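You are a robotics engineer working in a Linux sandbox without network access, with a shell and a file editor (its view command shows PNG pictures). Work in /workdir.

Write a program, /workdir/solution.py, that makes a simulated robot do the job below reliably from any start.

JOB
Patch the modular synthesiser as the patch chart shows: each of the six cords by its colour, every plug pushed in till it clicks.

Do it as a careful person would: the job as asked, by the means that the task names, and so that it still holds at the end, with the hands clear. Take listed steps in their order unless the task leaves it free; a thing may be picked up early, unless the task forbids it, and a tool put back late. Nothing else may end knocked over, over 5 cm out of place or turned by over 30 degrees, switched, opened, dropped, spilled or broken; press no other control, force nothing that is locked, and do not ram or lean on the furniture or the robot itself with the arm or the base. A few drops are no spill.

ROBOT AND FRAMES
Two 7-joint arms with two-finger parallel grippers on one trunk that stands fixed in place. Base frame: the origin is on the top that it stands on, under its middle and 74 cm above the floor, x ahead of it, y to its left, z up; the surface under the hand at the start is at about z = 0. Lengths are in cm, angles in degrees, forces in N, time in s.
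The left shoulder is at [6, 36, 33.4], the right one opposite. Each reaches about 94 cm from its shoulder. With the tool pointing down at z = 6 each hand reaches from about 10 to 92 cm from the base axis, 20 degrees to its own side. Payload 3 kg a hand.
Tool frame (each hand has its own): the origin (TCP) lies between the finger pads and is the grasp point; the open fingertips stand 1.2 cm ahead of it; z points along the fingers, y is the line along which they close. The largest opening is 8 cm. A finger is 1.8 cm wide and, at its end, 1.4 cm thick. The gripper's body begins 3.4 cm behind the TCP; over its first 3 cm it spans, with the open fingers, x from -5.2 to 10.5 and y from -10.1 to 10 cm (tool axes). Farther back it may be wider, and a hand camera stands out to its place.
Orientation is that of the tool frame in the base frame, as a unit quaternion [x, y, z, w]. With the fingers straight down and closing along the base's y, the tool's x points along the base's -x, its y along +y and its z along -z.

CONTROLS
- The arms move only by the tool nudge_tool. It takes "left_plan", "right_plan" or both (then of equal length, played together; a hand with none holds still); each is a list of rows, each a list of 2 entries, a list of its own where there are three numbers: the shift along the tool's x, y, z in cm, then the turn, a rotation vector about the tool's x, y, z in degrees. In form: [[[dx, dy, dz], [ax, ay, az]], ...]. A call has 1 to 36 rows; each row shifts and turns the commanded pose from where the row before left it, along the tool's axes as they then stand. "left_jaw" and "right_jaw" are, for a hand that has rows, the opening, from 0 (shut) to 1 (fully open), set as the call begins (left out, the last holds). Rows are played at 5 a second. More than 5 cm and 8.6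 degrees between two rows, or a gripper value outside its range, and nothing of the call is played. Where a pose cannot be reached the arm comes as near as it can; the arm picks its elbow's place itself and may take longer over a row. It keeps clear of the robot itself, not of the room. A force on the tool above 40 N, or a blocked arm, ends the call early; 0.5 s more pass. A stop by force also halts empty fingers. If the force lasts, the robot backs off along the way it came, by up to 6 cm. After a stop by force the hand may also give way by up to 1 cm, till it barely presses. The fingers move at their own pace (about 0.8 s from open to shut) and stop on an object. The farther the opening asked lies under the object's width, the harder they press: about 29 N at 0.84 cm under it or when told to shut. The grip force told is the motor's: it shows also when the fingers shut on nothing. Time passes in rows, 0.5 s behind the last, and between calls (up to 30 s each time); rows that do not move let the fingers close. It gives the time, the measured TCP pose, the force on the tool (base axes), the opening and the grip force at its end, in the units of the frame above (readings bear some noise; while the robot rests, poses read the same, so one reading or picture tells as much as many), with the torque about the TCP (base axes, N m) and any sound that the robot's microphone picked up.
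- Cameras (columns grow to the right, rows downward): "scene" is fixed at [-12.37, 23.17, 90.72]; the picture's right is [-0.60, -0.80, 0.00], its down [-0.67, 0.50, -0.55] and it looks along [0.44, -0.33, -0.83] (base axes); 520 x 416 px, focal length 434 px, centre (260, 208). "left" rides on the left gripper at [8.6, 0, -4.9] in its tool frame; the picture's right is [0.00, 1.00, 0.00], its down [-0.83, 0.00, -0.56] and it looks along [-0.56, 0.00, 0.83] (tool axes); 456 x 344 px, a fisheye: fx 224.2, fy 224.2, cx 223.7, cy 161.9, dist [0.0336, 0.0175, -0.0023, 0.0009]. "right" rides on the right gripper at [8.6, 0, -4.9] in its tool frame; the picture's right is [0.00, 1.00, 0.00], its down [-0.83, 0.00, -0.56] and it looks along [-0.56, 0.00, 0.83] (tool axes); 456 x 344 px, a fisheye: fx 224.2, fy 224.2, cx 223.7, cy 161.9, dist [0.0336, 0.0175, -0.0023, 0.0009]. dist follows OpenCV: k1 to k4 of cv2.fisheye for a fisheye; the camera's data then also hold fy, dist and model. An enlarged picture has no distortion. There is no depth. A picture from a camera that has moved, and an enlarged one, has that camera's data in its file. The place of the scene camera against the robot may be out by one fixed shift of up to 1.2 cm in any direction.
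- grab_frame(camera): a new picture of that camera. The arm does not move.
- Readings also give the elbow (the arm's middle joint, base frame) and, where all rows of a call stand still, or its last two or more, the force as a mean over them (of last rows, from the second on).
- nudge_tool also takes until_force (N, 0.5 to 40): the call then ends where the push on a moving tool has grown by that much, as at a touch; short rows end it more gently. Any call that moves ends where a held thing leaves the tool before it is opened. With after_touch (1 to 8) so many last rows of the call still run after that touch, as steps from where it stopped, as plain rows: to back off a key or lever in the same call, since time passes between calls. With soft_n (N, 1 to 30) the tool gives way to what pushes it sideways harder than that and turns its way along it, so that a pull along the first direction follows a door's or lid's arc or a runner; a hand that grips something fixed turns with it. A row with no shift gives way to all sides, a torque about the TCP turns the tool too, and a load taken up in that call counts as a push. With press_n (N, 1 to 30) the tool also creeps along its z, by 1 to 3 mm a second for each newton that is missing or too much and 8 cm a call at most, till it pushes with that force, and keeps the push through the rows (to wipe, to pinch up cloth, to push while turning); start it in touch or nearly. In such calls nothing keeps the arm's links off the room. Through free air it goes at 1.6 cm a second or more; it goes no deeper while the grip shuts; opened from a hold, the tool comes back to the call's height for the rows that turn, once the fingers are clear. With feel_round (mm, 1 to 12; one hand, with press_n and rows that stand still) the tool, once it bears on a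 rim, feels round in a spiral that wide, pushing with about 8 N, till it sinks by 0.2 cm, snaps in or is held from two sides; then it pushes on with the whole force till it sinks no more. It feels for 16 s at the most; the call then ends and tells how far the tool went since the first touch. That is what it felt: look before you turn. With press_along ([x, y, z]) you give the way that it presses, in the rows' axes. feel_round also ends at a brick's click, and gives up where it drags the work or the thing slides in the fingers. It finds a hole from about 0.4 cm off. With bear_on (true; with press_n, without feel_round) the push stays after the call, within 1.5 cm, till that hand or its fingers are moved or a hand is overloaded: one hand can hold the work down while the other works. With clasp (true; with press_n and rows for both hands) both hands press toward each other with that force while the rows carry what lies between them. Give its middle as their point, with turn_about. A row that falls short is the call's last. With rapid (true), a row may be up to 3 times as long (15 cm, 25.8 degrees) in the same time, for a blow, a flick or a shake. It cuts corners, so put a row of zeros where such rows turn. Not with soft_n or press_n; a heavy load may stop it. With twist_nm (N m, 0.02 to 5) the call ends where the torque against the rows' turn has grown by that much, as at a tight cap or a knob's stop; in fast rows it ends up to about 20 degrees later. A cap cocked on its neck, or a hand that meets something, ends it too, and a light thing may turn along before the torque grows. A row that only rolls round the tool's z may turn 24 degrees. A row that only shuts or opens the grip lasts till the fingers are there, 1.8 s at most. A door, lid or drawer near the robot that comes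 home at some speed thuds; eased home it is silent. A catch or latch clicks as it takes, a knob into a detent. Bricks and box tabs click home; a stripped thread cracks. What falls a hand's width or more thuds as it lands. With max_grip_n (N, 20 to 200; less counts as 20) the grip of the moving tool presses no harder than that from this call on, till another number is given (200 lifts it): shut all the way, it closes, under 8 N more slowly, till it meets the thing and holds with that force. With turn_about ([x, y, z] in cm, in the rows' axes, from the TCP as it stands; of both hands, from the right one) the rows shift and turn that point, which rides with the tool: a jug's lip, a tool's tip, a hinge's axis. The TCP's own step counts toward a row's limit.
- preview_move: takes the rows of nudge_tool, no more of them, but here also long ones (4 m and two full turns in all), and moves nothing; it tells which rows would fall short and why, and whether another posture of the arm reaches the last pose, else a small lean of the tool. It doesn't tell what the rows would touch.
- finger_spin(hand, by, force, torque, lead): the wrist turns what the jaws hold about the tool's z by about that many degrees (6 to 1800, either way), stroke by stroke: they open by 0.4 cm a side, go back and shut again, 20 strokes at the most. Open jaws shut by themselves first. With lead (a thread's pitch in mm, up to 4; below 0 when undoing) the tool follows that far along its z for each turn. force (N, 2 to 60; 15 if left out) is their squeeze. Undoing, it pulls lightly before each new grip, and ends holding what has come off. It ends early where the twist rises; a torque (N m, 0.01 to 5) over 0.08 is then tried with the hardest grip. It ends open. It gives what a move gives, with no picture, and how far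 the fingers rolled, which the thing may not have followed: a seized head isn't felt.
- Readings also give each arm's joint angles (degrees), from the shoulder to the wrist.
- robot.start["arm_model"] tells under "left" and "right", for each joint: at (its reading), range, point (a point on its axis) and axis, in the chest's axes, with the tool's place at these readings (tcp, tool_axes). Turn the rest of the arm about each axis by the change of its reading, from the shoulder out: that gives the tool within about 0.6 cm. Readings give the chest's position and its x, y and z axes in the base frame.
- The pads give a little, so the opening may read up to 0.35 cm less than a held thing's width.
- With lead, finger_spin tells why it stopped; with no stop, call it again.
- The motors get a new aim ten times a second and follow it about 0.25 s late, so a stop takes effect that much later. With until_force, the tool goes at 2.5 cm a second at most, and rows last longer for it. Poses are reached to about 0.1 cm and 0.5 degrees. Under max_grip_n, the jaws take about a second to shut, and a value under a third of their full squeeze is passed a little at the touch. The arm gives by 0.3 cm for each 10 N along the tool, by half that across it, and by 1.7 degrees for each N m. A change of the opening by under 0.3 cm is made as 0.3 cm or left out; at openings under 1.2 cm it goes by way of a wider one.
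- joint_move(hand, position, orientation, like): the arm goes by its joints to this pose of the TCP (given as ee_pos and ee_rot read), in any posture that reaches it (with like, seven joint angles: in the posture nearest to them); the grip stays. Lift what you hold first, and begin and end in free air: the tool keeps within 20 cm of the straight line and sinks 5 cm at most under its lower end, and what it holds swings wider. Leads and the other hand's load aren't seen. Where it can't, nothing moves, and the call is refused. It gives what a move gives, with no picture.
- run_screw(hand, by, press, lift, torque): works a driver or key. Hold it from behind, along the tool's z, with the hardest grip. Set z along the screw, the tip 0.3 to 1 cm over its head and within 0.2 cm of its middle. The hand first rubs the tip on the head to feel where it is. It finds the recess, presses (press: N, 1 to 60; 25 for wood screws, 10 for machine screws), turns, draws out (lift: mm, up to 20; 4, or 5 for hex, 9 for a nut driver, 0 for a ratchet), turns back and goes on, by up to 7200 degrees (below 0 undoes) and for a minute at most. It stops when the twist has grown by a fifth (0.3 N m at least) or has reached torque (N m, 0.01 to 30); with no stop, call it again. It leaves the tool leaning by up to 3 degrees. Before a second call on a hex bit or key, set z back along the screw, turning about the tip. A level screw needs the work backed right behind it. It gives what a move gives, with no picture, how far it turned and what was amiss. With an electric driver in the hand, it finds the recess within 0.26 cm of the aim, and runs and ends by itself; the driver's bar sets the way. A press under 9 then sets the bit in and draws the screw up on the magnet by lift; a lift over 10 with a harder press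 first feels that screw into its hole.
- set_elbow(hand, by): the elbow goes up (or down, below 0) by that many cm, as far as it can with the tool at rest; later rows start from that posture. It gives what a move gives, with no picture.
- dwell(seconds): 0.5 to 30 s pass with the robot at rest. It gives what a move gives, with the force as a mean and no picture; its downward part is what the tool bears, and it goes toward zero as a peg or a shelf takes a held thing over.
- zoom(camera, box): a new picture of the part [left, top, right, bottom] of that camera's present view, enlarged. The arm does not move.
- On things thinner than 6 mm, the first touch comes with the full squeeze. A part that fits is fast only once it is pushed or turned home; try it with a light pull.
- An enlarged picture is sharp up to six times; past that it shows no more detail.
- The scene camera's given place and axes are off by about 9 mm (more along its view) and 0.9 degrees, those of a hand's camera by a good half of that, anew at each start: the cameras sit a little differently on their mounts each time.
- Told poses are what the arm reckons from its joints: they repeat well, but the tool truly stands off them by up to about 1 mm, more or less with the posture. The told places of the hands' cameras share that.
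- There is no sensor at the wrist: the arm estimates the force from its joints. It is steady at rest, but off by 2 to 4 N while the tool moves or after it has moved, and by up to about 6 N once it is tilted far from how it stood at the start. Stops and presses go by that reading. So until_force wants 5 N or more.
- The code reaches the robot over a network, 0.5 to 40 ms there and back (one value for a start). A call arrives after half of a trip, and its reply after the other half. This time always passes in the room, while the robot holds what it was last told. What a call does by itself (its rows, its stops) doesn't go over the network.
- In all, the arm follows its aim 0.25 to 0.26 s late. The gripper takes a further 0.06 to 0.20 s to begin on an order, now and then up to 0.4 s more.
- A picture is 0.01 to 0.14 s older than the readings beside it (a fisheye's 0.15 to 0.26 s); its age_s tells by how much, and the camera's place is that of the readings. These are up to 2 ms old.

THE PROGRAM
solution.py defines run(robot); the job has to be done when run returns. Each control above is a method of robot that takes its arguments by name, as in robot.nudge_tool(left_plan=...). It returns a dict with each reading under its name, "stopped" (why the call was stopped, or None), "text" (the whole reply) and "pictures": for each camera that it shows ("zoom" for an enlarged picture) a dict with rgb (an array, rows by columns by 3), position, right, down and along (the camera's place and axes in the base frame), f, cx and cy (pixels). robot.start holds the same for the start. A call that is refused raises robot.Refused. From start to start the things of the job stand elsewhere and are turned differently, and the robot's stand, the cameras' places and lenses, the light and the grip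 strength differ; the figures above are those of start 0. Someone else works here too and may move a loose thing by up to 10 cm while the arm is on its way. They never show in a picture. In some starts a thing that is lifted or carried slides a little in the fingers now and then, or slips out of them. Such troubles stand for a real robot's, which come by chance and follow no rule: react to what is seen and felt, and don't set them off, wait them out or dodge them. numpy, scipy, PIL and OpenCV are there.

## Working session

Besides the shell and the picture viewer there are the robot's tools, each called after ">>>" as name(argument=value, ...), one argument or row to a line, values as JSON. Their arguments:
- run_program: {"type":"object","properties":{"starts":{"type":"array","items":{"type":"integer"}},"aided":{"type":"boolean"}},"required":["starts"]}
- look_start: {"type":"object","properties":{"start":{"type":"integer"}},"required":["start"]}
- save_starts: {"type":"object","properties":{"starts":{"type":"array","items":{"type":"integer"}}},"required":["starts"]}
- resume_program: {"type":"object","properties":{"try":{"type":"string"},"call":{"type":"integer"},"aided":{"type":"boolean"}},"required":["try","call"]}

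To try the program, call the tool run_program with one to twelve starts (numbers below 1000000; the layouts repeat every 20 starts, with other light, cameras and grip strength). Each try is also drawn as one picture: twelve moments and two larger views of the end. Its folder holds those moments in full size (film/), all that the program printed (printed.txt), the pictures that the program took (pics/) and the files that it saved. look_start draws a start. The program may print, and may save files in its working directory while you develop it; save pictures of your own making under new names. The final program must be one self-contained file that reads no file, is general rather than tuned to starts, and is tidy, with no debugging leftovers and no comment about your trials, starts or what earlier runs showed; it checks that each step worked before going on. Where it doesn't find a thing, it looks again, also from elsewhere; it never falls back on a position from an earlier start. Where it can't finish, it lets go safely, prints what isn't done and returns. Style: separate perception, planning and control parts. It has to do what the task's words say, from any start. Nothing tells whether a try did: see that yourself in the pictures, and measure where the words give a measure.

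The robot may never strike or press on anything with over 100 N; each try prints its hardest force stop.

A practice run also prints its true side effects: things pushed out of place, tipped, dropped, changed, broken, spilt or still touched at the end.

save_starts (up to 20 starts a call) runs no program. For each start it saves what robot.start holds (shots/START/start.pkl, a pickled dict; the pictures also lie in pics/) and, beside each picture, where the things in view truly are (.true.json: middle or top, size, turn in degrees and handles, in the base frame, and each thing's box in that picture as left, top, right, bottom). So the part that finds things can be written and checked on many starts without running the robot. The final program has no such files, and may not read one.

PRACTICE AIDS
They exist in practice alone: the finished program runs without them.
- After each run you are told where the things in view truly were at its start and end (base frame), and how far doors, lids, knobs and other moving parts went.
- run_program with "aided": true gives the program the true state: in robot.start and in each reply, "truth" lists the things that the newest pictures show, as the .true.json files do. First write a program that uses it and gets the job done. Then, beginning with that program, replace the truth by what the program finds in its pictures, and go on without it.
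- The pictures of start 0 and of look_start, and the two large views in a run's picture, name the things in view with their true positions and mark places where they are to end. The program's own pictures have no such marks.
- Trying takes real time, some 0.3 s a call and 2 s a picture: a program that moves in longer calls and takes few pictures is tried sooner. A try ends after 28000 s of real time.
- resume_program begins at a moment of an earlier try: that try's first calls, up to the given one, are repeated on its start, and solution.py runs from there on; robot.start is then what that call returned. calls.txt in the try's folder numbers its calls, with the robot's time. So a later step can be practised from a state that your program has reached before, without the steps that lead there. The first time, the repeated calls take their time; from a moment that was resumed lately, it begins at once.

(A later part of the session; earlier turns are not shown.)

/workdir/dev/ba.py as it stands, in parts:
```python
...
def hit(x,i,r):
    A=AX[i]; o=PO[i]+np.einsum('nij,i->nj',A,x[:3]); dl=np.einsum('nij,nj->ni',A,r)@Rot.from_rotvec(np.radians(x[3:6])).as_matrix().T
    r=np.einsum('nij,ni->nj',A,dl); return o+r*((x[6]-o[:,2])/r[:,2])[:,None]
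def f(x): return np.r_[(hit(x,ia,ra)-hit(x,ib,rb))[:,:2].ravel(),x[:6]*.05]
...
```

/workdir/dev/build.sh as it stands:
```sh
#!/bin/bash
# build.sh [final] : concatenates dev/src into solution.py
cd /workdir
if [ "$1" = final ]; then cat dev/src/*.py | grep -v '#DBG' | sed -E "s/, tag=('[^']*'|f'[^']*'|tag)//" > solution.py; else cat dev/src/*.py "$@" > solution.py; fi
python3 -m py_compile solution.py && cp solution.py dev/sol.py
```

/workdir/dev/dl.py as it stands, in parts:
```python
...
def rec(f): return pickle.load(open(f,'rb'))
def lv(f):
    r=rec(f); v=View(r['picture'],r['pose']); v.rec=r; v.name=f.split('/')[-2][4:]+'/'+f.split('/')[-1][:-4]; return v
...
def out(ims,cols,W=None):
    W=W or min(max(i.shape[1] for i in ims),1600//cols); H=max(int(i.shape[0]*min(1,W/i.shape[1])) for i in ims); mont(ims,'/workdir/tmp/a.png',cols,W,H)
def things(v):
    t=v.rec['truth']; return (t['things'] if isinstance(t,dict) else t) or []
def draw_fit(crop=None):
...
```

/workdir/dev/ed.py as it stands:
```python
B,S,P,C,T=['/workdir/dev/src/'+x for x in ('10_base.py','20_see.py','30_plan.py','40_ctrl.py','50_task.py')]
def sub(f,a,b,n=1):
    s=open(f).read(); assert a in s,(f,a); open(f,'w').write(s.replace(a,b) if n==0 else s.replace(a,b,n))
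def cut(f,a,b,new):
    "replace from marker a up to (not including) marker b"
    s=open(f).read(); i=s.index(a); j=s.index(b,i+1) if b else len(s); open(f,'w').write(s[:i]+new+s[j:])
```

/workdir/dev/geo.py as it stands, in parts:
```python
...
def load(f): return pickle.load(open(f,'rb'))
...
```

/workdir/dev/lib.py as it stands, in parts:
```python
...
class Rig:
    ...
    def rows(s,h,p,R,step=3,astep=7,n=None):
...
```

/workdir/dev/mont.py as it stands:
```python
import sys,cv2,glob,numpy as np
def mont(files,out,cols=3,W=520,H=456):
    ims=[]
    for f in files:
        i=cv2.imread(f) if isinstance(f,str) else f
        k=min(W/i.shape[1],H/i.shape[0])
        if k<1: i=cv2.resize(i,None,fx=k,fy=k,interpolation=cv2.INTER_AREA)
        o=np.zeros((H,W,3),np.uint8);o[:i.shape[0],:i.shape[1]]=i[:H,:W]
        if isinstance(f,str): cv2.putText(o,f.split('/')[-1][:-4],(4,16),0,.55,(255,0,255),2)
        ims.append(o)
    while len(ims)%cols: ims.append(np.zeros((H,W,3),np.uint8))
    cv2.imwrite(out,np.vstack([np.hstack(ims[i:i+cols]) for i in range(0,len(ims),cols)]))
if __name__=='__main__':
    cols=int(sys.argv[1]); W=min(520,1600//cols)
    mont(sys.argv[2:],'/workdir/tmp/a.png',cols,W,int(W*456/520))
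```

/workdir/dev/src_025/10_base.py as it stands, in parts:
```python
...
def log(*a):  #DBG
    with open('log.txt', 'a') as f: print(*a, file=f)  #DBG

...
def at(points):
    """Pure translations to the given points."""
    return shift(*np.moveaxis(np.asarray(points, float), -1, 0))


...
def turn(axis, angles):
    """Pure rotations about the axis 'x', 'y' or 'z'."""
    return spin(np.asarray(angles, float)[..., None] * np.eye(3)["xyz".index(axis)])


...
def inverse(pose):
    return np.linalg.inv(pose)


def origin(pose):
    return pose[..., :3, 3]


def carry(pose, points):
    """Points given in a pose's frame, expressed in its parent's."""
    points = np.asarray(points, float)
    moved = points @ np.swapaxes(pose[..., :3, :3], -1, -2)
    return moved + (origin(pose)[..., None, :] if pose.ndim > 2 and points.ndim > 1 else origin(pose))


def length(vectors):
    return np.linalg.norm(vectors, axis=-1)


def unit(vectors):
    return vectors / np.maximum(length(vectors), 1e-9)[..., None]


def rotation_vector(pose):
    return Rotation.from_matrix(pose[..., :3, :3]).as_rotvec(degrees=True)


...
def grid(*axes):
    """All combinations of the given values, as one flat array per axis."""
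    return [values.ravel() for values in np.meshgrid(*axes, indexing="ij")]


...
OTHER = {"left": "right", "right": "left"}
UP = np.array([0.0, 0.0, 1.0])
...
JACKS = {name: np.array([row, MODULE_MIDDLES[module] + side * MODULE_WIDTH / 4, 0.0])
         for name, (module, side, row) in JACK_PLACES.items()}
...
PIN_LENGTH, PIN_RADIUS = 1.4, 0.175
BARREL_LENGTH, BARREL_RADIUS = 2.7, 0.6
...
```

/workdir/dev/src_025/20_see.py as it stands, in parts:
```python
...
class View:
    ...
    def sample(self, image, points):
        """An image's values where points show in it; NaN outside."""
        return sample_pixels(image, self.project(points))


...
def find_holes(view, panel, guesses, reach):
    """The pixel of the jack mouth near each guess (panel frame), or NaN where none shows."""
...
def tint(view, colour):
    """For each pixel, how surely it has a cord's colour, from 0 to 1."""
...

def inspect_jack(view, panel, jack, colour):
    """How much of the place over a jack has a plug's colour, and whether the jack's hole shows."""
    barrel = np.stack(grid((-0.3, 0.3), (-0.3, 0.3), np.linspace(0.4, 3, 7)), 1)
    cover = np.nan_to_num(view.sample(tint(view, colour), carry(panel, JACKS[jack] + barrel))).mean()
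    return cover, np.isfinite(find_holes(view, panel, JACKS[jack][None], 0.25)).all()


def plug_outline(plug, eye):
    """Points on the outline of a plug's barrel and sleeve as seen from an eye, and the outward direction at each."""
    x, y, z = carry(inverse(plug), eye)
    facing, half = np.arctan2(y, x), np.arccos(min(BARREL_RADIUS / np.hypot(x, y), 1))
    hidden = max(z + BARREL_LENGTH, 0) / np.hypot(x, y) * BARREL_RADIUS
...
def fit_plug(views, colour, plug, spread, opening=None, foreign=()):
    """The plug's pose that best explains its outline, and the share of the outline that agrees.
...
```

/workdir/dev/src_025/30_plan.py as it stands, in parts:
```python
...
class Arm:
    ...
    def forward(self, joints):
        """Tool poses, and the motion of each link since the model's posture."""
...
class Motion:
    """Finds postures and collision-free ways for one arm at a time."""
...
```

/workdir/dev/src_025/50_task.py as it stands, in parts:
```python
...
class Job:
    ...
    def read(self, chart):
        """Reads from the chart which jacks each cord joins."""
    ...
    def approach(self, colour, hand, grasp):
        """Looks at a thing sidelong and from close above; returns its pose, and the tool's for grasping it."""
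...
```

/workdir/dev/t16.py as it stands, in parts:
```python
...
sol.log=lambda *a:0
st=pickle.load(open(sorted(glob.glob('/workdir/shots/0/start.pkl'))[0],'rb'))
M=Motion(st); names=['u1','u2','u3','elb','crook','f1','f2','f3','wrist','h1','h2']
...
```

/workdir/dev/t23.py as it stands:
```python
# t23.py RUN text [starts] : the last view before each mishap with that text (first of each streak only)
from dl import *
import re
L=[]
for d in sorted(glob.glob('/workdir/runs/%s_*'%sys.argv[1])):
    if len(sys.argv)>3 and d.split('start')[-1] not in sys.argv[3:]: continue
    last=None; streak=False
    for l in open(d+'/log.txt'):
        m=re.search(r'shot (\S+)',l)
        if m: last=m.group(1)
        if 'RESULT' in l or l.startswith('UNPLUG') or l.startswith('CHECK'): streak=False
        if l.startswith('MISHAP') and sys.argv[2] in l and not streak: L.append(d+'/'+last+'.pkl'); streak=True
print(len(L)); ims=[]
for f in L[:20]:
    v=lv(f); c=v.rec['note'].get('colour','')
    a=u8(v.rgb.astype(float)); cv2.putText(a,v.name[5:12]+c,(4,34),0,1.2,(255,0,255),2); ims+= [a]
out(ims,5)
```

View /workdir/tmp/a.png

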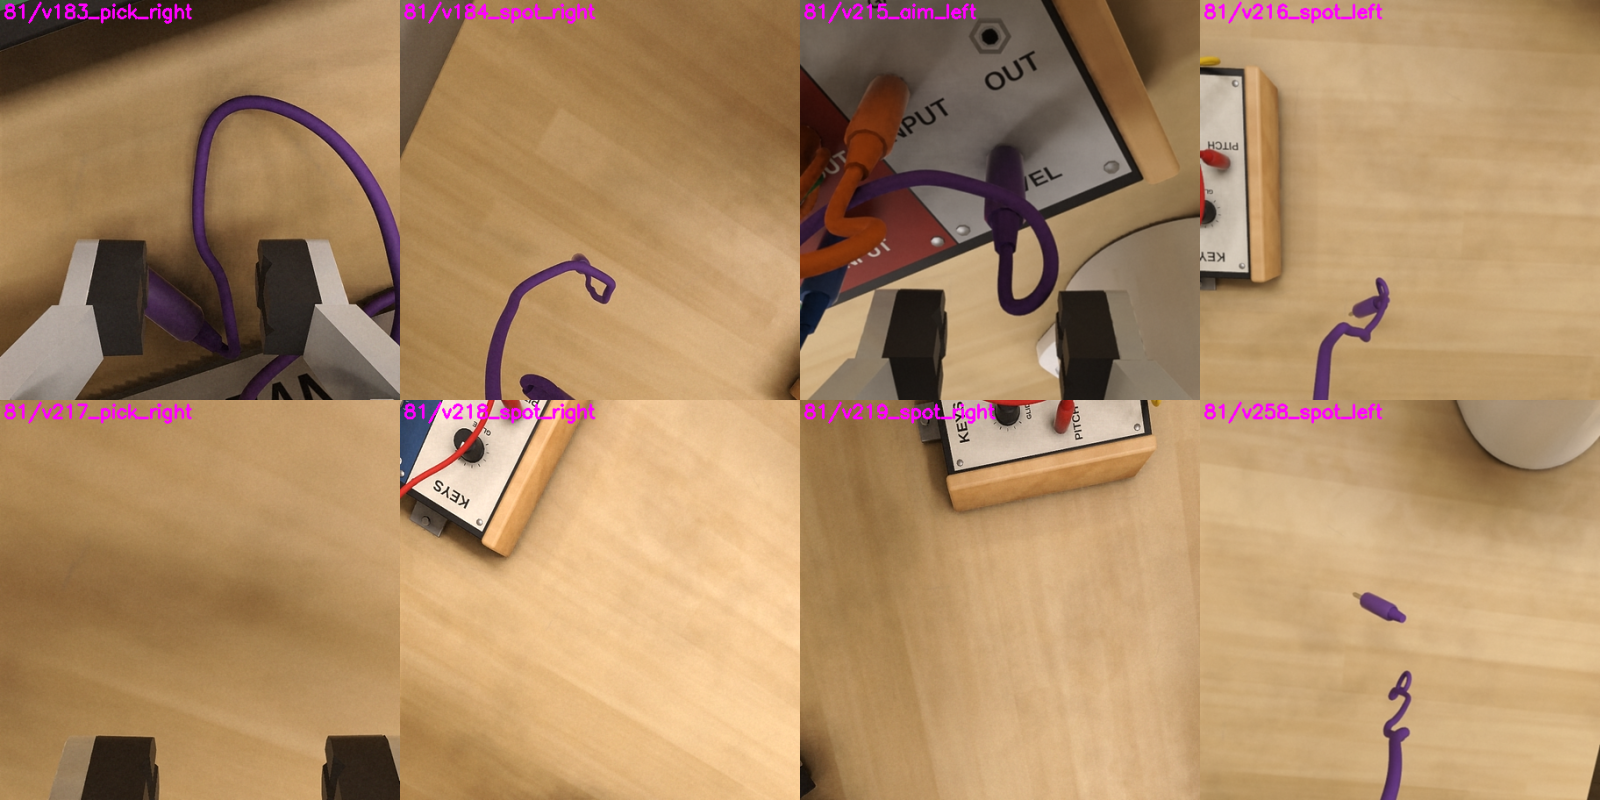

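```bash
cd /workdir/dev
cat > t24.py <<'EOF'
# winding of the cord round the taker, and where tails end
from dl import *
import re
st=pickle.load(open('/workdir/shots/0/start.pkl','rb')); mo=Motion(st); rows=[]
num=r'-?\d+\.?\d*(?:e-?\d+)?'
def arr(s): return np.array(re.findall(num,s),float)
for d in sorted(sum((glob.glob('/workdir/runs/%s_*'%r) for r in sys.argv[1:]),[])):
    L=open(d+'/log.txt').read().split('\n'); panel=None; seated={}; kinked={}
    for i,l in enumerate(L):
        if l.startswith('RESTAGE'): kinked[l.split()[1]]=kinked.get(l.split()[1],'')+'r'
        if l.startswith('UNPLUG'): kinked[l.split()[1]]=kinked.get(l.split()[1],'')+'U'
        if not l.startswith('PLAN'): continue
        s=l.split(); colour,giver=s[1],s[3]; taker=OTHER[giver]; landing=arr(l[l.index('(array'):].replace('float64',''))if '(array' in l else None
        qs=[];j=i+1; state=0; res=None
        while j<len(L) and not L[j].startswith(('PLAN','MISHAP','RESTAGE','UNPLUG')):
            m=L[j]
            if m.startswith('  held'): state=1
            if 'shot' in m and 'aim' in m and state==1: state=2
            if state==1 and m.startswith('   t=') and m.split()[2]==taker and 'dwell' not in m: qs.append(arr(m[m.index(' q ['):].split(']')[0]))
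            if 'RESULT' in m and 'True' in m: state=3
            if state==3 and 'known' in m:
                k=eval(m[m.index('{'):])[colour][0]; res=k[0] if k else None; break
            j+=1
        if state<2 and not (state==1 and len(qs)>1): continue
        path=np.concatenate([np.linspace(a,b,20) for a,b in zip(qs,qs[1:])]); T=mo.arms[taker].forward(path)[0]
        if landing is None: tgt=seated.get(colour)
        else: tgt=landing[:3]; seated[colour]=origin(T[-1])*[1,1,0]+[0,0,8.8]
        if tgt is None: continue
        way=unit(unit(tgt-origin(T))); loc=np.einsum('nij,ni->nj',T[:,:3,:3],way)
        ang=np.degrees(np.unwrap(np.arctan2(loc[:,1],-loc[:,0])))
        # pure twist about the tool's z
        tw=np.sum([rotation_vector(inverse(a)@b)[2] for a,b in zip(T,T[1:])])
        out_=[d.split('/')[-1],colour,kinked.get(colour,''),round(ang[0]),round(ang[-1]),round(tw),round(length(origin(T)-tgt).max(),1)]
        if landing is not None and state==3:
            if res is None: out_+=['lost']
            else:
                h=np.radians(landing[3]); e=np.array(res[0])-landing[:2]; out_+=[round(e@[np.cos(h),np.sin(h)],1),round(e@[-np.sin(h),np.cos(h)],1),round((res[1]-landing[3]+180)%360-180)]
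        rows.append((landing is None,state,out_))
first=[r[2] for r in rows if not r[0] and r[1]==3]
print(len(first),'firsts; far off:')
for r in first:
    if r[-1]=='lost' or np.hypot(r[-3],r[-2])>7: print(*r)
ok=np.array([r[3:] for r in first if r[-1]!='lost'],float)
for a,b in ((0,45),(45,90),(90,135),(135,200),(200,500)):
    m=(abs(ok[:,1])>=a)&(abs(ok[:,1])<b)
    if m.any(): print('end angle',a,b,m.sum(),'along',ok[m,4].mean().round(1),ok[m,4].std().round(1),'side',ok[m,5].std().round(1))
for a,b in ((0,22),(22,25),(25,27),(27,29),(29,40)):
    m=(ok[:,3]>=a)&(ok[:,3]<b)
    if m.any(): print('max dist',a,b,m.sum(),'along',ok[m,4].mean().round(1),ok[m,4].std().round(1),'side',ok[m,5].std().round(1))
sec=[r for r in rows if r[0]]
print(len(sec),'seconds; wound:')
for r in sec:
    if abs(r[2][4])>150 or r[1]<2: print(r[1],*r[2])
EOF
python3 t24.py 024 025
```

```text
173 firsts; far off:
024_start61 purple rrrrrrrrrrrrrUr 31 21 212 31.9 -6.3 -5.2 -10
024_start61 purple rrrrrrrrrrrrrUrrrrrrrrrUUr 8 29 192 32.8 -8.1 0.2 48
024_start61 purple rrrrrrrrrrrrrUrrrrrrrrrUUrU -23 21 37 31.7 -8.1 -1.4 8
024_start62 red r 25 -20 -141 28.5 -7.6 0.9 12
024_start68 purple r -15 113 226 28.9 -6.9 -8.2 25
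024_start69 purple  -34 259 310 32.8 lost
024_start69 purple U -20 112 220 28.6 -5.9 -4.8 17
024_start71 orange r -36 43 107 28.9 -1.2 -7.5 -40
024_start74 red rUr 20 -9 -147 31.2 -7.0 0.7 30
024_start74 yellow rrrrrrrUr 27 29 -85 30.6 -9.4 -2.3 -103
024_start74 yellow rrrrrrrUrU 38 39 -76 31.1 -9.6 -1.9 88
024_start74 yellow rrrrrrrUrUU 10 31 -103 30.8 lost
024_start74 yellow rrrrrrrUrUUUU 14 28 -104 31.1 -7.8 4.1 30
024_start78 red r 14 18 -12 26.8 1.2 9.8 58
025_start81 purple rrU -31 71 179 32.2 lost
025_start81 purple rrUUrr -17 59 167 31.0 -11.4 4.3 -42
025_start86 green r 5 -2 134 29.5 lost
025_start86 purple  -33 -39 45 28.9 -9.8 2.4 -70
025_start86 purple U -27 51 158 28.0 -9.4 7.5 125
025_start93 blue r 14 51 19 28.5 1.7 -11.8 -20
025_start98 red r 7 21 7 26.1 -6.2 -4.9 -55
025_start99 red r 14 41 22 28.5 -12.6 4.7 100
025_start99 blue  2 31 30 28.5 -0.6 -13.3 -48
end angle 0 45 117 along -2.3 2.9 side 2.9
end angle 45 90 31 along -0.5 3.3 side 3.2
end angle 90 135 5 along -3.4 2.5 side 3.5
end angle 200 500 16 along -0.9 1.4 side 1.9
max dist 22 25 3 along -1.3 2.2 side 3.0
max dist 25 27 27 along -0.2 2.2 side 3.2
max dist 27 29 85 along -1.5 2.9 side 3.2
max dist 29 40 54 along -3.5 2.7 side 2.3
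146 seconds; wound:
3 024_start60 yellow  20 -227 76 17.7
3 024_start61 orange r 22 173 -13 14.8
3 024_start63 orange r 25 -186 94 14.6
3 024_start64 red rrrrU -11 255 -61 18.1
3 024_start66 orange rrUrrrrU 10 -220 -168 18.0
3 024_start69 red  -23 -293 1 16.5
3 024_start69 purple U 49 276 97 21.7
3 024_start71 orange rr -11 176 101 18.3
1 025_start81 purple r 8 -177 -158 23.5
3 025_start85 red  -13 -288 -4 17.7
3 025_start86 red rr 1 287 123 16.2
3 025_start90 green rrr 6 153 107 17.5
3 025_start90 yellow r 4 -266 27 16.8
2 025_start90 red rU -24 -268 -190 17.8
3 025_start94 yellow rr -30 -273 -90 18.0
3 025_start98 purple  67 259 80 22.1
```

```bash
cd /workdir; sed -n '/^def plug_outline/,$p' dev/src/20_see.py; sed -n 8,58p dev/src/20_see.py
```

```text
def plug_outline(plug, eye):
    """Points on the outline of a plug's barrel and sleeve as seen from an eye, and the outward direction at each."""
    x, y, z = carry(inverse(plug), eye)
    facing, half = np.arctan2(y, x), np.arccos(min(BARREL_RADIUS / np.hypot(x, y), 1))
    hidden = max(z + BARREL_LENGTH, 0) / np.hypot(x, y) * BARREL_RADIUS
    depths = np.r_[np.linspace(0.1, BARREL_LENGTH - 0.12, 16), BARREL_LENGTH + np.linspace(0.15, SLEEVE_LENGTH - 0.1, 6)]
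    depths = depths[(depths < BARREL_LENGTH) | (depths > BARREL_LENGTH + max(hidden, 0.5 * abs(z) / np.hypot(x, y)))]
    angle, depth = grid(facing + half * np.array([-1, 1]), depths)
    along = np.tile(UP, (len(angle), 1))
    for end, face_shows in ((0.0, z > 0), (BARREL_LENGTH, z < -BARREL_LENGTH)):
        arc = np.linspace(-1.25, 1.25, 14) if end == 0 else np.r_[np.linspace(-1.3, -0.7, 6), np.linspace(0.7, 1.3, 6)]
        rim = facing + np.pi * face_shows + arc
        angle, depth = np.r_[angle, rim], np.r_[depth, np.full(len(rim), end)]
        along = np.r_[along, np.stack([-np.sin(rim), np.cos(rim), 0 * rim], 1)]
    radius = np.where(depth > BARREL_LENGTH, np.interp(depth - BARREL_LENGTH, (0, SLEEVE_LENGTH), SLEEVE_RADII), BARREL_RADIUS)
    points = np.stack([radius * np.cos(angle), radius * np.sin(angle), -depth], 1)
    outward = unit(np.cross(along, points - (x, y, z)))
    return points, outward * np.sign((outward * (points + UP * BARREL_LENGTH / 2)).sum(1))[:, None]


def behind_fingers(points, eye, opening):
    """Whether the fingers touch or hide points, all in the tool frame."""
    ray = points[:, None] + unit(eye - points)[:, None] * np.linspace(0, 4, 21)[:, None]
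    return ((abs(ray[..., 0]) < 1.05) & (ray[..., 2] < 1.3) & (abs(ray[..., 1]) > opening / 2 - 0.06)).any(1)


def visible_outline(view, plug, opening):
    points, outward = plug_outline(plug, view.eye)
    keep = slice(None) if opening is None else ~behind_fingers(carry(plug, points), view.eye, opening)
    return points[keep], outward[keep]


def match_outline(views, images, plug, spread, opening):
    """The change of a plug's pose, by random search, that best puts its colour inside its outline and not outside."""
    rng, numbers = np.random.default_rng(0), np.zeros(5)
    for reach, band in ((1.3, 0.28), (0.6, 0.2), (0.3, 0.12)):
        tries = numbers + reach * spread * rng.normal(size=(1200, 5))
        poses = plug @ at(tries[:, :3]) @ spin(np.c_[tries[:, 3:], np.zeros(len(tries))])
        scores = -0.4 * ((tries / spread) ** 2).sum(1)
        for view, image in zip(views, images):
            points, outward = visible_outline(view, plug @ tweak(np.r_[numbers, 0]), opening)
            soft = cv2.GaussianBlur(image, (0, 0), 0.4 * band * view.focal[0] / length(origin(plug) - view.eye))
            inside, outside = (view.sample(soft, carry(poses, points + side * band * outward)) for side in (-0.8, 1))
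            scores += np.nan_to_num(inside - outside).sum(1)
        numbers = tries[np.argsort(-scores)[:12]].mean(0)
    return numbers


def trace_outline(view, image, plug, reach, opening):
    """Outline points (plug frame), the pixels of the edges found near them, those edges' normals and weights."""
    points, outward = visible_outline(view, plug, opening)
    pixels = view.project(carry(plug, points))
    normals = unit(view.project(carry(plug, points + 0.01 * outward)) - pixels)
    scale = view.focal[0] / length(origin(plug) - view.eye)
    band = max(6, int(0.3 * scale))
    steps = np.arange(-int(2 * reach * scale) - band - 4, int(2 * reach * scale) + band + 5) / 2
    lines = pixels[:, None] + normals[:, None] * steps[:, None]
    rgb = np.sqrt(sample_pixels(cv2.GaussianBlur(view.rgb.astype(np.float32), (0, 0), 1.0), lines))
    slope = np.nan_to_num(length(np.gradient(rgb, axis=1))) * 2
    share = ndimage.uniform_filter1d(np.nan_to_num(sample_pixels(image, lines)), band, axis=1)
    inside, outside = np.roll(share, band // 2 + 2, 1), np.roll(share, -band // 2 - 2, 1)
    crest = slope >= ndimage.maximum_filter1d(slope, 5, axis=1)
    merit = crest * np.sqrt(slope) * (0.15 + inside) * (1.15 - outside) * (1 - 0.4 * (steps / steps[-1]) ** 2)
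    best = merit[:, band:-band].argmax(1) + band
    rows = np.arange(len(points))
    around = best[:, None] + np.arange(-3, 4)
    mass = np.maximum(slope[rows[:, None], around] - 0.6 * slope[rows, best][:, None], 0) + 1e-9
    found = pixels + normals * ((mass * steps[around]).sum(1) / mass.sum(1))[:, None]
    return points, found, normals / scale, np.clip(merit[rows, best] / 0.4, 0, 1) ** 2


def fit_plug(views, colour, plug, spread, opening=None, foreign=()):
    """The plug's pose that best explains its outline, and the share of the outline that agrees.

    `spread` tells how far each of the five numbers of the pose may be off. With an `opening` all is in the frame of
    the tool that holds the plug. The views numbered in `foreign` share an unknown small shift of their camera.
    """
    images = [tint(view, colour).astype(np.float32) for view in views]
    numbers = np.r_[match_outline(views, images, plug, np.array(spread), opening), 0, 0, 0]
    log('   rough', numbers[:5])  #DBG
    spread = np.r_[spread, 0.1, 0.1, 0.1]

    def unpack(numbers):
        placed = [view.placed(view.pose @ at(numbers[5:])) if k in foreign else view for k, view in enumerate(views)]
        return placed, plug @ tweak(np.r_[numbers[:5], 0])

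    def misses(numbers, traces):
        placed, pose = unpack(numbers)
        return np.concatenate([((view.project(carry(pose, points)) - found) * normals).sum(1)
                               for view, (points, found, normals, _) in zip(placed, traces)])

    for reach in np.geomspace(0.22, 0.08, 4):
        placed, pose = unpack(numbers)
        traces = [trace_outline(view, image, pose, reach, opening) for view, image in zip(placed, images)]
        weights = np.concatenate([trace[3] for trace in traces])
        for _ in range(4):
            now = misses(numbers, traces)
            slopes = np.stack([misses(numbers + 1e-3 * step, traces) - now for step in np.eye(8)], 1) / 1e-3
            trust = weights / (1 + (now / (0.45 * reach)) ** 2) ** 2 / (0.4 * reach) ** 2
            normal = slopes.T @ (slopes * trust[:, None]) + np.diag(spread ** -2.0)
            numbers = numbers - np.linalg.solve(normal, slopes.T @ (trust * now) + numbers / spread ** 2)
    good = (abs(misses(numbers, traces)) < 0.055) & (weights > 0.3)
    fit_plug.last = (unpack(numbers), traces, good)  #DBG
    log('   fit', numbers, 'good', good.mean().round(2), len(good), 'sd', np.sqrt(np.diag(np.linalg.inv(normal)))[:5])  #DBG
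    return unpack(numbers)[1], good.mean() if len(good) else 0.0
def told_pose(picture):
    return frame(np.asarray(picture["position"], float), picture["along"], np.asarray(picture["right"], float))


class View:
    """A picture with its camera model."""

    def __init__(self, picture, pose=None, cast=0.0):
        self.picture, self.rgb, self.cast = picture, np.asarray(picture["rgb"]), cast
        self.pose = told_pose(picture) if pose is None else pose
        self.eye = origin(self.pose)
        self.focal = np.array([picture["f"], picture.get("fy", picture["f"])])
        self.centre = np.array([picture["cx"], picture["cy"]]) - 0.5
        self.distortion = picture["dist"] if picture.get("model") == "fisheye" else None

    def placed(self, pose):
        """The same picture with the camera taken to stand elsewhere."""
        return View(self.picture, pose, self.cast)

    def project(self, points):
        local = (points - self.eye) @ self.pose[:3, :3]
        if self.distortion is None:
            return self.centre + self.focal * local[..., :2] / np.maximum(local[..., 2:], 1e-3)
        angle = np.arctan2(length(local[..., :2]), local[..., 2])[..., None]
        bent = angle * np.polyval(np.r_[self.distortion[::-1], 1], angle ** 2)
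        return self.centre + self.focal * bent * unit(local[..., :2])

    def sample(self, image, points):
        """An image's values where points show in it; NaN outside."""
        return sample_pixels(image, self.project(points))


def sample_pixels(image, pixels):
    flat = np.clip(pixels.reshape(-1, 2), -10, 5000).astype(np.float32)
    padded = np.pad(flat, ((0, 1024 - len(flat) % 1024), (0, 0))).reshape(-1, 1024, 2)
    values = cv2.remap(np.asarray(image, np.float32), padded, None, cv2.INTER_LINEAR, borderValue=(np.nan,) * 4)
    return values.reshape((-1,) + image.shape[2:])[:len(flat)].reshape(pixels.shape[:-1] + image.shape[2:])


def plane(pose, xs, ys):
    """A raster of points in the xy plane of a pose."""
    x, y = np.meshgrid(xs, ys, indexing="ij")
    return carry(pose, np.stack([x, y, np.zeros_like(x)], -1))


def chroma(rgb):
    """Two colour coordinates that don't change with brightness; a colour cast only shifts them."""
    red, green, blue = np.moveaxis(np.log(np.asarray(rgb, np.float32) + 12), -1, 0)
    return np.stack([(red - green) / 2 ** 0.5, (red + green - 2 * blue) / 6 ** 0.5], -1)
```

```bash
cd /workdir; cat dev/t2.py; cat dev/mock.py | head -90
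```

```text
import sys;sys.path.insert(0,'/workdir/dev')
import os,sol,mock,time,json,glob,pickle,numpy as np,traceback
from sol import *
VERB=int(sys.argv[1])
def lg(*a):
    s=' '.join(map(str,a))
    if VERB>1 and not s.startswith('   shot') or VERB==1 and not s.startswith(('   t=','   shot','  p','  h','  o','  aim','  known','  RES','   holes')): print(s)
    if s.startswith('   NOWAY') and os.environ.get('STOP'): print(s); pickle.dump((job.world.boxes,a,n),open('/workdir/tmp/noway.pkl','wb')); sys.exit()
sol.log=lg
L=pickle.load(open('/workdir/dev/layouts.pkl','rb'))
def truth(n):
    P={c:[] for c in CORD_COLOURS}; panel=L[n][0]
    for f in glob.glob(f'/workdir/shots/{n}/pics/*.true.json'):
        t=json.load(open(f)); T=t['things'] if isinstance(t,dict) else t
        for x in T:
            if x['name'].endswith('patch plug'):
                c=x['name'].split()[0]; p=np.array(x['centre']); a=np.radians(x['yaw']+90); d=np.array([np.cos(a),np.sin(a),0])
                if d@(origin(panel)-p)*0+d[1]*(origin(panel)[1]-p[1])<0: d=-d
                q=frame(p+1.4*d,d,UP)
                if all(length(origin(q)-origin(o))>1 for o in P[c]): P[c].append(q)
    return P
PATCH={'red':['KEYS PITCH','OSCILLATOR PITCH'],'yellow':['KEYS GATE','ENVELOPE GATE'],'blue':['OSCILLATOR TRIANGLE','FILTER INPUT'],'green':['WOBBLE SINE','FILTER SWEEP'],'orange':['FILTER OUT','AMPLIFIER INPUT'],'purple':['ENVELOPE OUT','AMPLIFIER LEVEL']}
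for n in map(int,sys.argv[2:]):
    panel,chart=L[n]; P=truth(n); R=mock.Mock(sol,n); cur={}
    for c,(x,y) in dict(red=(-18,27),yellow=(-5,28),blue=(9,29),green=(-16,-27),orange=(-6,-28),purple=(7,-27)).items():
        if not P[c]: P[c]=[frame(carry(panel,(x+d,y,-4.4)),(0,-np.sign(y),0),UP) for d in (-2,2)]
    sol.find_panel=lambda v:panel; sol.find_chart=lambda v:chart; sol.calibrate=lambda v,p:(np.eye(4),p)
    sol.refine_chart=lambda v,c:(c,1); sol.read_chart=lambda v,c:PATCH; sol.tint=lambda v,c:c
    sol.find_plugs=lambda v,c,pts:[p for p in P[c] if len(pts) and length(pts-origin(p)).min()<1.5]
    sol.fit_plug=lambda v,c,p,*a,**k:(p,1.); sol.refine_panel=lambda v,p,j,t:(p,True)
    sol.cord_under_fingers=lambda *a:False; sol.pickle=type('x',(),dict(dump=staticmethod(lambda *a:0)))
    def U(p): # U-shaped cord behind a pair of plugs
        a=p[0]; b=p[1] if len(p)>1 else a@shift(y=4*(1 if (a@shift(y=4))[0,3]<a[0,3] else -1))
        C=[lifted(q@shift(z=-z),.2) for q in (a,b) for z in np.arange(6,17,1.5)]
        return C+[lifted(between(a,b,.5)@shift(z=-18.5)@turn('x',90),.2)]
    C={c:U(P[c]) for c in P}
    sol.find_cord=lambda v,c,pts:[p for p in C[c] if len(pts) and length(pts-origin(p)).min()<1]
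    def lfc(v,c,pts):
        A=lambda l:np.reshape(l,(-1,4,4)); pl=sol.find_plugs(v,c,pts); pc=sol.find_cord(v,c,pts)
        bl=[p@shift(y=y,z=-z) for p in pl for z in np.arange(.3,2.5,.3) for y in (-.3,.3)]
        return Seen(A(pl),A(pc),A(bl+[p@shift(z=z) for p in pc for z in (-.5,0,.5)]),A(bl))
    sol.look_for_cord=lfc; sol.inspect_jack=lambda *a:(1,False)
    job=Job(R); costs=[]
    job.report=lambda w,m:(last.__setitem__(0,f'{w}: {m}'),VERB and print('MISHAP',w,m))
    def pk(colour,grasp,chain):
        R.held=dict(cord=.3,sleeve=.6,barrel=1.08)[grasp.part]; return Job.pick(job,colour,grasp,chain)
    def ho(colour,plan,grip,anchor):
        costs.append(f'{plan.pick.hand[0]}{plan.pick.cost:.0f}/{plan.insertion.cost:.0f}/{plan.cost:.0f}'); R.held=1.08
        P[colour][:]=[plan.landing] if plan.landing is not None else []; C[colour]=[]
        return Job.hand_over(job,colour,plan,grip,anchor)
    def lay(colour,st,anchor):
        hand,grasp=job.held
        costs.append(f"({hand[0]}{grasp.part[0]}{np.degrees(np.arcsin(abs(grasp.hold[2,1])))/30:.0f}:{st.cost:.0f})")
        Job.lay(job,colour,st,anchor); R.held=1.08
        a,b=origin(st.poses[0]),origin(st.poses[-1]); q=st.poses[-1]@squared_up(inverse(grasp.hold))
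        P[colour][:]=[frame(np.r_[a[:2],.6],(a-b)*[1,1,0],UP) if grasp.part=='cord' else q]; C[colour]=[]
    def rec(colour): costs.append('['+''.join(w[0] for w in last[0].split()[3:])+']'); last[0]=''; Job.recover(job,colour)
    def unp(colour): costs.append('UNPLUG'); Job.unplug(job,colour)
    last=['']; sol.print=lambda s:last.__setitem__(0,s)
    job.lay=lay; job.hand_over=ho; job.pick=pk; job.recover=rec; job.unplug=unp; R.held=1.08
    t=time.time()
    try:
        job.survey()
        for c in job.order():
            job.connect(c,6); costs.append('|')
        job.inspect(); job.withdraw()
    except Mishap as e: print('survey',e)
    print(n,origin(panel)[1].round(),' '.join(costs),job.undone(),'sim',round(R.t),'cpu',round(time.time()-t),flush=True)
import pickle,numpy as np,copy
from scipy.spatial.transform import Rotation
class Refused(Exception): pass
class Mock:
    Refused=Refused
    def __init__(s,sol,n):
        s.sol=sol; s.start=pickle.load(open(f'/workdir/shots/{n}/start.pkl','rb')); st=s.start
        s.arms={h:sol.Arm(st['arm_model'][h],np.array(st['chest position']),np.random.default_rng(0)) for h in sol.HANDS}
        s.q={h:np.array(st[h+'_joint angles']) for h in sol.HANDS}; s.w={h:8. for h in sol.HANDS}; s.t=0; s.calls=0
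    def T(s,h): return s.arms[h].forward(s.q[h][None])[0][0]
    def reply(s,stopped=None,text=''):
        r=dict(stopped=stopped,text=text,time_s=round(s.t,1),pictures={}); s.calls+=1
        for h in s.q:
            T=s.T(h); r[h+'_ee_pos']=list(T[:3,3]); r[h+'_ee_rot']=list(Rotation.from_matrix(T[:3,:3]).as_quat()); r[h+'_joint angles']=list(s.q[h]); r[h+'_width']=s.w[h]; r[h+'_force']=[0,0,0]; r[h+'_grip_force']=0
        return r
    def nudge_tool(s,**k):
        for h in s.q:
            if h+'_plan' not in k: continue
            rows=k[h+'_plan']; assert 1<=len(rows)<=36
            if h+'_jaw' in k: s.w[h]=max(k[h+'_jaw']*8,getattr(s,'held',1.07))
            T=s.T(h)
            for d,a in rows:
                assert np.linalg.norm(d)<=5 and np.linalg.norm(a)<=8.6
                T=T@s.sol.at(d)@s.sol.spin(a); s.q[h]=s.arms[h].solve(T[None],s.q[h][None],5)[0][0]; s.t+=.2
        s.t+=.5
        return s.reply(text='heard: snap' if k.get('press_n',0)>15 else '')
    def joint_move(s,hand,position,orientation,like):
        T=s.sol.at(position); T[:3,:3]=Rotation.from_quat(orientation).as_matrix()
        q,ok=s.arms[hand].solve(T[None],np.array([like]),4)
        if not ok[0]: raise Refused('ik')
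        s.t+=1+np.abs(q[0]-s.q[hand]).max()/50; s.q[hand]=q[0]; return s.reply()
    def dwell(s,seconds): s.t+=seconds; return s.reply()
    def grab_frame(s,camera): return dict(pictures={camera:s.start['pictures'][camera]})
    def zoom(s,camera,box): return dict(pictures={'zoom':s.start['pictures'][camera]})
```

```bash
cd /workdir/dev; cat > x.py <<'EOF'
from dl import *
for f in sorted(glob.glob('/workdir/runs/025_start99/v07[5-9]*.pkl')+glob.glob('/workdir/runs/025_start99/v08[0-4]*.pkl')):
    v=lv(f); print(v.name[-18:],[(t['name'][:3]+t['name'][-4:],np.round(t.get('centre',t.get('middle',0)),1).tolist()) for t in things(v) if 'red' in t['name']])
t=[t for t in things(v) if t['name']=='red patch cord'][0]; print(t)
EOF
python3 x.py; ls ../runs/025_start99/ | grep -v pkl; ls ../runs/025_start99/film | head -20
```

```text
99/v075_pick_right [('redcord', [44.4, -31.5, 0.7]), ('redplug', [39.1, -42.3, 0.6]), ('redplug', [43.4, -41.1, 0.8])]
99/v076_pick_right [('redcord', [44.4, -31.5, 0.7]), ('redplug', [39.1, -42.3, 0.6]), ('redplug', [43.4, -41.1, 0.8])]
99/v077_offer_left [('redcord', [41.3, 20.7, 11.0]), ('redplug', [31.1, 18.2, 0.9]), ('redplug', [38.8, 13.0, 21.3])]
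99/v078_offer_left [('redcord', [41.3, 20.7, 11.0]), ('redplug', [31.1, 18.2, 0.9]), ('redplug', [38.8, 13.0, 21.3])]
9/v079_offer_right [('redcord', [41.3, 20.7, 11.0]), ('redplug', [31.1, 18.2, 0.9]), ('redplug', [38.8, 13.0, 21.3])]
99/v080_held_right [('redcord', [40.6, 20.8, 11.1]), ('redplug', [31.2, 18.2, 0.8]), ('redplug', [38.9, 12.7, 21.2])]
99/v081_held_right [('redcord', [42.3, 18.9, 11.2]), ('redplug', [31.2, 17.8, 1.1]), ('redplug', [38.7, 12.7, 21.2])]
t99/v082_held_left [('redcord', [42.3, 18.9, 11.2]), ('redplug', [31.2, 17.8, 1.1]), ('redplug', [38.7, 12.7, 21.2])]
rt99/v083_aim_left [('redcord', [39.7, 11.4, 7.2]), ('redplug', [31.0, 17.1, 0.8]), ('redplug', [32.4, 5.0, 8.4])]
t99/v084_spot_left [('redcord', [39.8, 11.1, 5.8]), ('redplug', [31.0, 17.1, 0.8]), ('redplug', [32.3, 4.9, 6.2])]
{'name': 'red patch cord', 'centre': [39.8, 11.1, 5.8], 'corners': [[44.4, 9.1, 8.1], [45.3, 13.0, 3.9], [33.4, 16.9, 0.5], [32.3, 4.9, 8.6]], 'top_z': 10.6}
calls.txt
film
film.png
log.txt
pics
printed.txt
solution.py
00_0s.png
01_49s.png
02_104s.png
03_190s.png
04_315s.png
05_498s.png
06_692s.png
07_949s.png
08_1184s.png
09_1460s.png
10_1715s.png
11_2043s.png
```

```bash
cd /workdir/dev; cat > t25.py <<'EOF'
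# true tail positions at the offer, at the aim and afterwards, in the landing's frame
from dl import *
import re
num=r'-?\d+\.?\d*(?:e-?\d+)?'
def arr(s): return np.array(re.findall(num,s),float)
R=[]
for d in sorted(sum((glob.glob('/workdir/runs/%s_*'%r) for r in sys.argv[1:]),[])):
    L=open(d+'/log.txt').read().split('\n'); hist={}
    for i,l in enumerate(L):
        if l.startswith('RESTAGE'): hist[l.split()[1]]=hist.get(l.split()[1],'')+[x for x in L[i-3:i] if 'restage' in x][-1].split()[2][0].replace('N','b')
        if l.startswith('UNPLUG'): hist[l.split()[1]]=hist.get(l.split()[1],'')+'U'
        if not l.startswith('PLAN') or '(array' not in l: continue
        colour=l.split()[1]; a=arr(l[l.index('(array'):].replace('float64','')); land=at(a[:3]*[1,1,0])@turn('z',a[3]); P={}
        for m in L[i+1:]:
            if m.startswith(('PLAN','MISHAP','RESTAGE','UNPLUG')): break
            if m.startswith('   shot'):
                tag=m.split('_')[1]
                if tag in('offer','aim','spot') and tag not in P:
                    r=rec(d+'/'+m.split()[1]+'.pkl'); t=r['truth']; T=(t['things'] if isinstance(t,dict) else t) or []
                    c=[np.array(x['centre']) for x in T if x['name']==colour+' patch plug']
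                    if len(c)==2: P[tag]=carry(inverse(land),min(c,key=lambda p:length(p-origin(land))))+[1.2,0,0]
                    if tag=='offer': P['d']=length(origin(r['tools'][l.split()[3]])-origin(land))
        if len(P)==4: R.append((d[-10:],colour,hist.get(colour,''),P['d'],P['offer'],P['aim'],P['spot']))
A=np.array([r[4:] for r in R]); print(len(R))
print('offer mean',A[:,0].mean(0),'sd',A[:,0].std(0)); print('aim-offer',(A[:,1]-A[:,0]).mean(0),(A[:,1]-A[:,0]).std(0)); print('after-aim',(A[:,2]-A[:,1]).mean(0),(A[:,2]-A[:,1]).std(0))
for r in R:
    if length(r[6][:2])>6.5 or r[6][2]>1.3: print(*r[:3],round(r[3]),*[x.round(1) for x in r[4:]])
EOF
python3 t25.py 024 025
```

```text
143
offer mean [-0.88 -0.1   0.94] sd [2.73 3.12 1.38]
aim-offer [-0.62 -0.04 -0.21] [1.28 1.06 0.97]
after-aim [-0.47 -0.05 -0.01] [5.72 0.73 0.07]
24_start62 red d 28 [-7.   0.2  0.9] [-7.5  0.7  0.6] [-7.4  0.7  0.7]
24_start71 orange d 27 [-0.8 -6.3  0.8] [-1.2 -6.7  0.6] [-1.2 -6.7  0.6]
24_start74 red dUd 28 [-5.2 -0.4  0.9] [-6.6 -0.2  0.6] [-6.7  0.   0.6]
24_start74 yellow dddddddUd 29 [-5.9 -5.5  2.1] [-7.6 -1.1  0.6] [-7.7 -1.   0.6]
24_start74 yellow dddddddUdU 27 [-4.2 -3.7  0.9] [-8.5 -3.3  0.6] [-8.3 -3.2  0.6]
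24_start74 yellow dddddddUdUU 30 [-11.1  -6.9   1.4] [-10.7  -5.7   0.9] [-79.2 -14.1   0.7]
24_start74 yellow dddddddUdUUUU 28 [-5.9  4.6  0.9] [-5.8  4.4  0.6] [-7.3  3.6  0.7]
24_start78 red d 28 [1.9 8.7 0.8] [1.9 8.7 0.8] [1.9 8.7 0.8]
25_start86 green c 27 [-10.1   5.1  17.2] [-18.6  -1.4   5.8] [-17.5  -1.6   5.6]
25_start86 green cUb 27 [-3.6 -1.9  1.4] [-4.8 -1.6  1.6] [-4.8 -1.7  1.6]
25_start93 blue s 28 [  2.2 -12.    0.6] [  1.6 -11.5   0.9] [  1.7 -11.3   0.8]
25_start98 red b 28 [-3.9 -4.8  0.9] [-5.7 -3.9  0.6] [-5.7 -4.   0.6]
25_start99 green c 28 [-1.5 -0.3  1.4] [-1.6 -0.7  1.5] [-1.6 -0.8  1.5]
25_start99 red c 28 [-10.    3.5   0.9] [-11.1   3.4   0.8] [-11.1   3.4   0.8]
25_start99 blue  29 [  0.2 -12.6   0.9] [ -0.3 -12.3   0.6] [ -0.3 -12.3   0.6]
```

```bash
cd /workdir/dev; cat > x.py <<'EOF'
from ed import *
# ---- perception
cut(S,'def inspect_jack','def plug_outline','''def inspect_jack(view, panel, jack, colour):
    """How much of the place over a jack has a plug's colour, and whether the jack's hole and bare nut show."""
    barrel = np.stack(grid((-0.3, 0.3), (-0.3, 0.3), np.linspace(0.4, 3, 7)), 1)
    nut = carry(turn("z", np.arange(0, 360, 30)), (0.42, 0, 0))
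    cover, nut_cover = (np.nan_to_num(view.sample(tint(view, colour), carry(panel, JACKS[jack] + points))).mean()
                        for points in (barrel, nut))
    inspect_jack.last = nut_cover  #DBG
    return cover, nut_cover < 0.4 and np.isfinite(find_holes(view, panel, JACKS[jack][None], 0.25)).all()


''')
sub(S,'def match_outline(','''def search_plug(views, colour, near):
    """The best pose for a plug near one that lies flat, though it may lean on its pin; None if its outline shows nowhere."""
    images = [cv2.GaussianBlur(tint(view, colour), (0, 0), 2.5) for view in views]
    offsets = np.stack(grid(np.arange(-2.4, 2.5, 0.3), np.arange(-2.4, 2.5, 0.3), (0, 0.4)), 1)
    best, found = 0.4, None
    for way, pitch in zip(*grid(np.arange(-48, 49, 12), np.arange(0, 61, 12))):
        height = max(BARREL_RADIUS, PIN_RADIUS + PIN_LENGTH * np.sin(np.radians(pitch)))
        plug = at(origin(near) * [0, 0, -1] + height * UP) @ near @ turn("x", way) @ turn("y", -pitch)
        scores = -0.02 * length(offsets) - pitch / 1500
        for view, image in zip(views, images):
            points, outward = plug_outline(plug, view.eye)
            inside, outside = (view.sample(image, carry(plug, points + step * outward) + offsets[:, None]) for step in (-0.25, 0.3))
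            scores = scores + np.nan_to_num(inside - outside).mean(1) / len(views)
        if scores.max() > best:
            best, found = scores.max(), at(offsets[scores.argmax()]) @ plug
    search_plug.last = best  #DBG
    return found


def match_outline(''')
EOF
python3 x.py; ./build.sh; cat > t26.py <<'EOF'
from dl import *
import re
sol.log=lambda *a:0
def V(f):
    v=lv(f); v.cast=v.rec['cast']; return v
ims=[]
for names in (('86/v053','86/v054'),('86/v056','86/v057'),('86/v059','86/v060'),('86/v062','86/v063'),('86/v185',),('86/v199',),('86/v229',),('81/v185',),('99/v087',),('81/v217',),('86/v249',)):
    vs=[V(glob.glob('/workdir/runs/025_start'+n+'*')[0]) for n in names]; note=vs[0].rec['note']; c=note['colour']
    t=time.time(); p=search_plug(vs,c,note['thing']); t=time.time()-t
    if p is None: print(names,None,note['part']); continue
    q,share=fit_plug(vs,c,p,(0.25,0.35,0.4,6,8)); T=[x for x in things(vs[-1]) if x['name']==c+' patch plug']; m=carry(q,(0,0,-1.2))
    x=min(T,key=lambda x:length(np.array(x['centre'])-m),default=None)
    print(names,round(t,1),'score',round(search_plug.last,2),'share',round(share,2),'pitch',np.degrees(np.arcsin(q[2,2])).round(),m,x and (x['centre'],x['tilt']))
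    ims+=draw_fit(3)
out(ims,5)
EOF
python3 t26.py
```

```text
('86/v053', '86/v054') 0.5 score 0.76 share 0.67 pitch -39.0 [ 33.66 -33.55   1.41] ([33.7, -33.5, 1.6], 55)
('86/v056', '86/v057') 0.5 score 0.77 share 0.52 pitch -39.0 [ 33.71 -33.56   1.39] ([33.7, -33.5, 1.6], 55)
('86/v059', '86/v060') 0.5 score 0.86 share 0.64 pitch -37.0 [ 33.66 -33.35   1.43] ([33.7, -33.5, 1.6], 55)
('86/v062', '86/v063') 0.5 score 0.86 share 0.63 pitch -44.0 [ 33.94 -32.38   1.67] ([34.1, -32.5, 1.8], 49)
('86/v185',) 0.2 score 0.71 share 0.78 pitch -48.0 [ 37.61 -35.59   3.12] None
('86/v199',) 0.2 score 0.96 share 0.87 pitch -39.0 [ 33.61 -32.19   1.46] ([33.6, -32.8, 1.8], 48)
('86/v229',) 0.2 score 0.81 share 0.63 pitch -46.0 [ 38.14 -35.77   3.23] None
('81/v185',) 0.2 score 0.93 share 0.85 pitch 6.0 [ 35.17 -65.03   0.15] None
('99/v087',) 0.2 score 0.49 share 0.43 pitch -60.0 [43.69 28.48  2.34] ([45.5, 24.6, 0.7], 85)
('81/v217',) None barrel
('86/v249',) None cord
```

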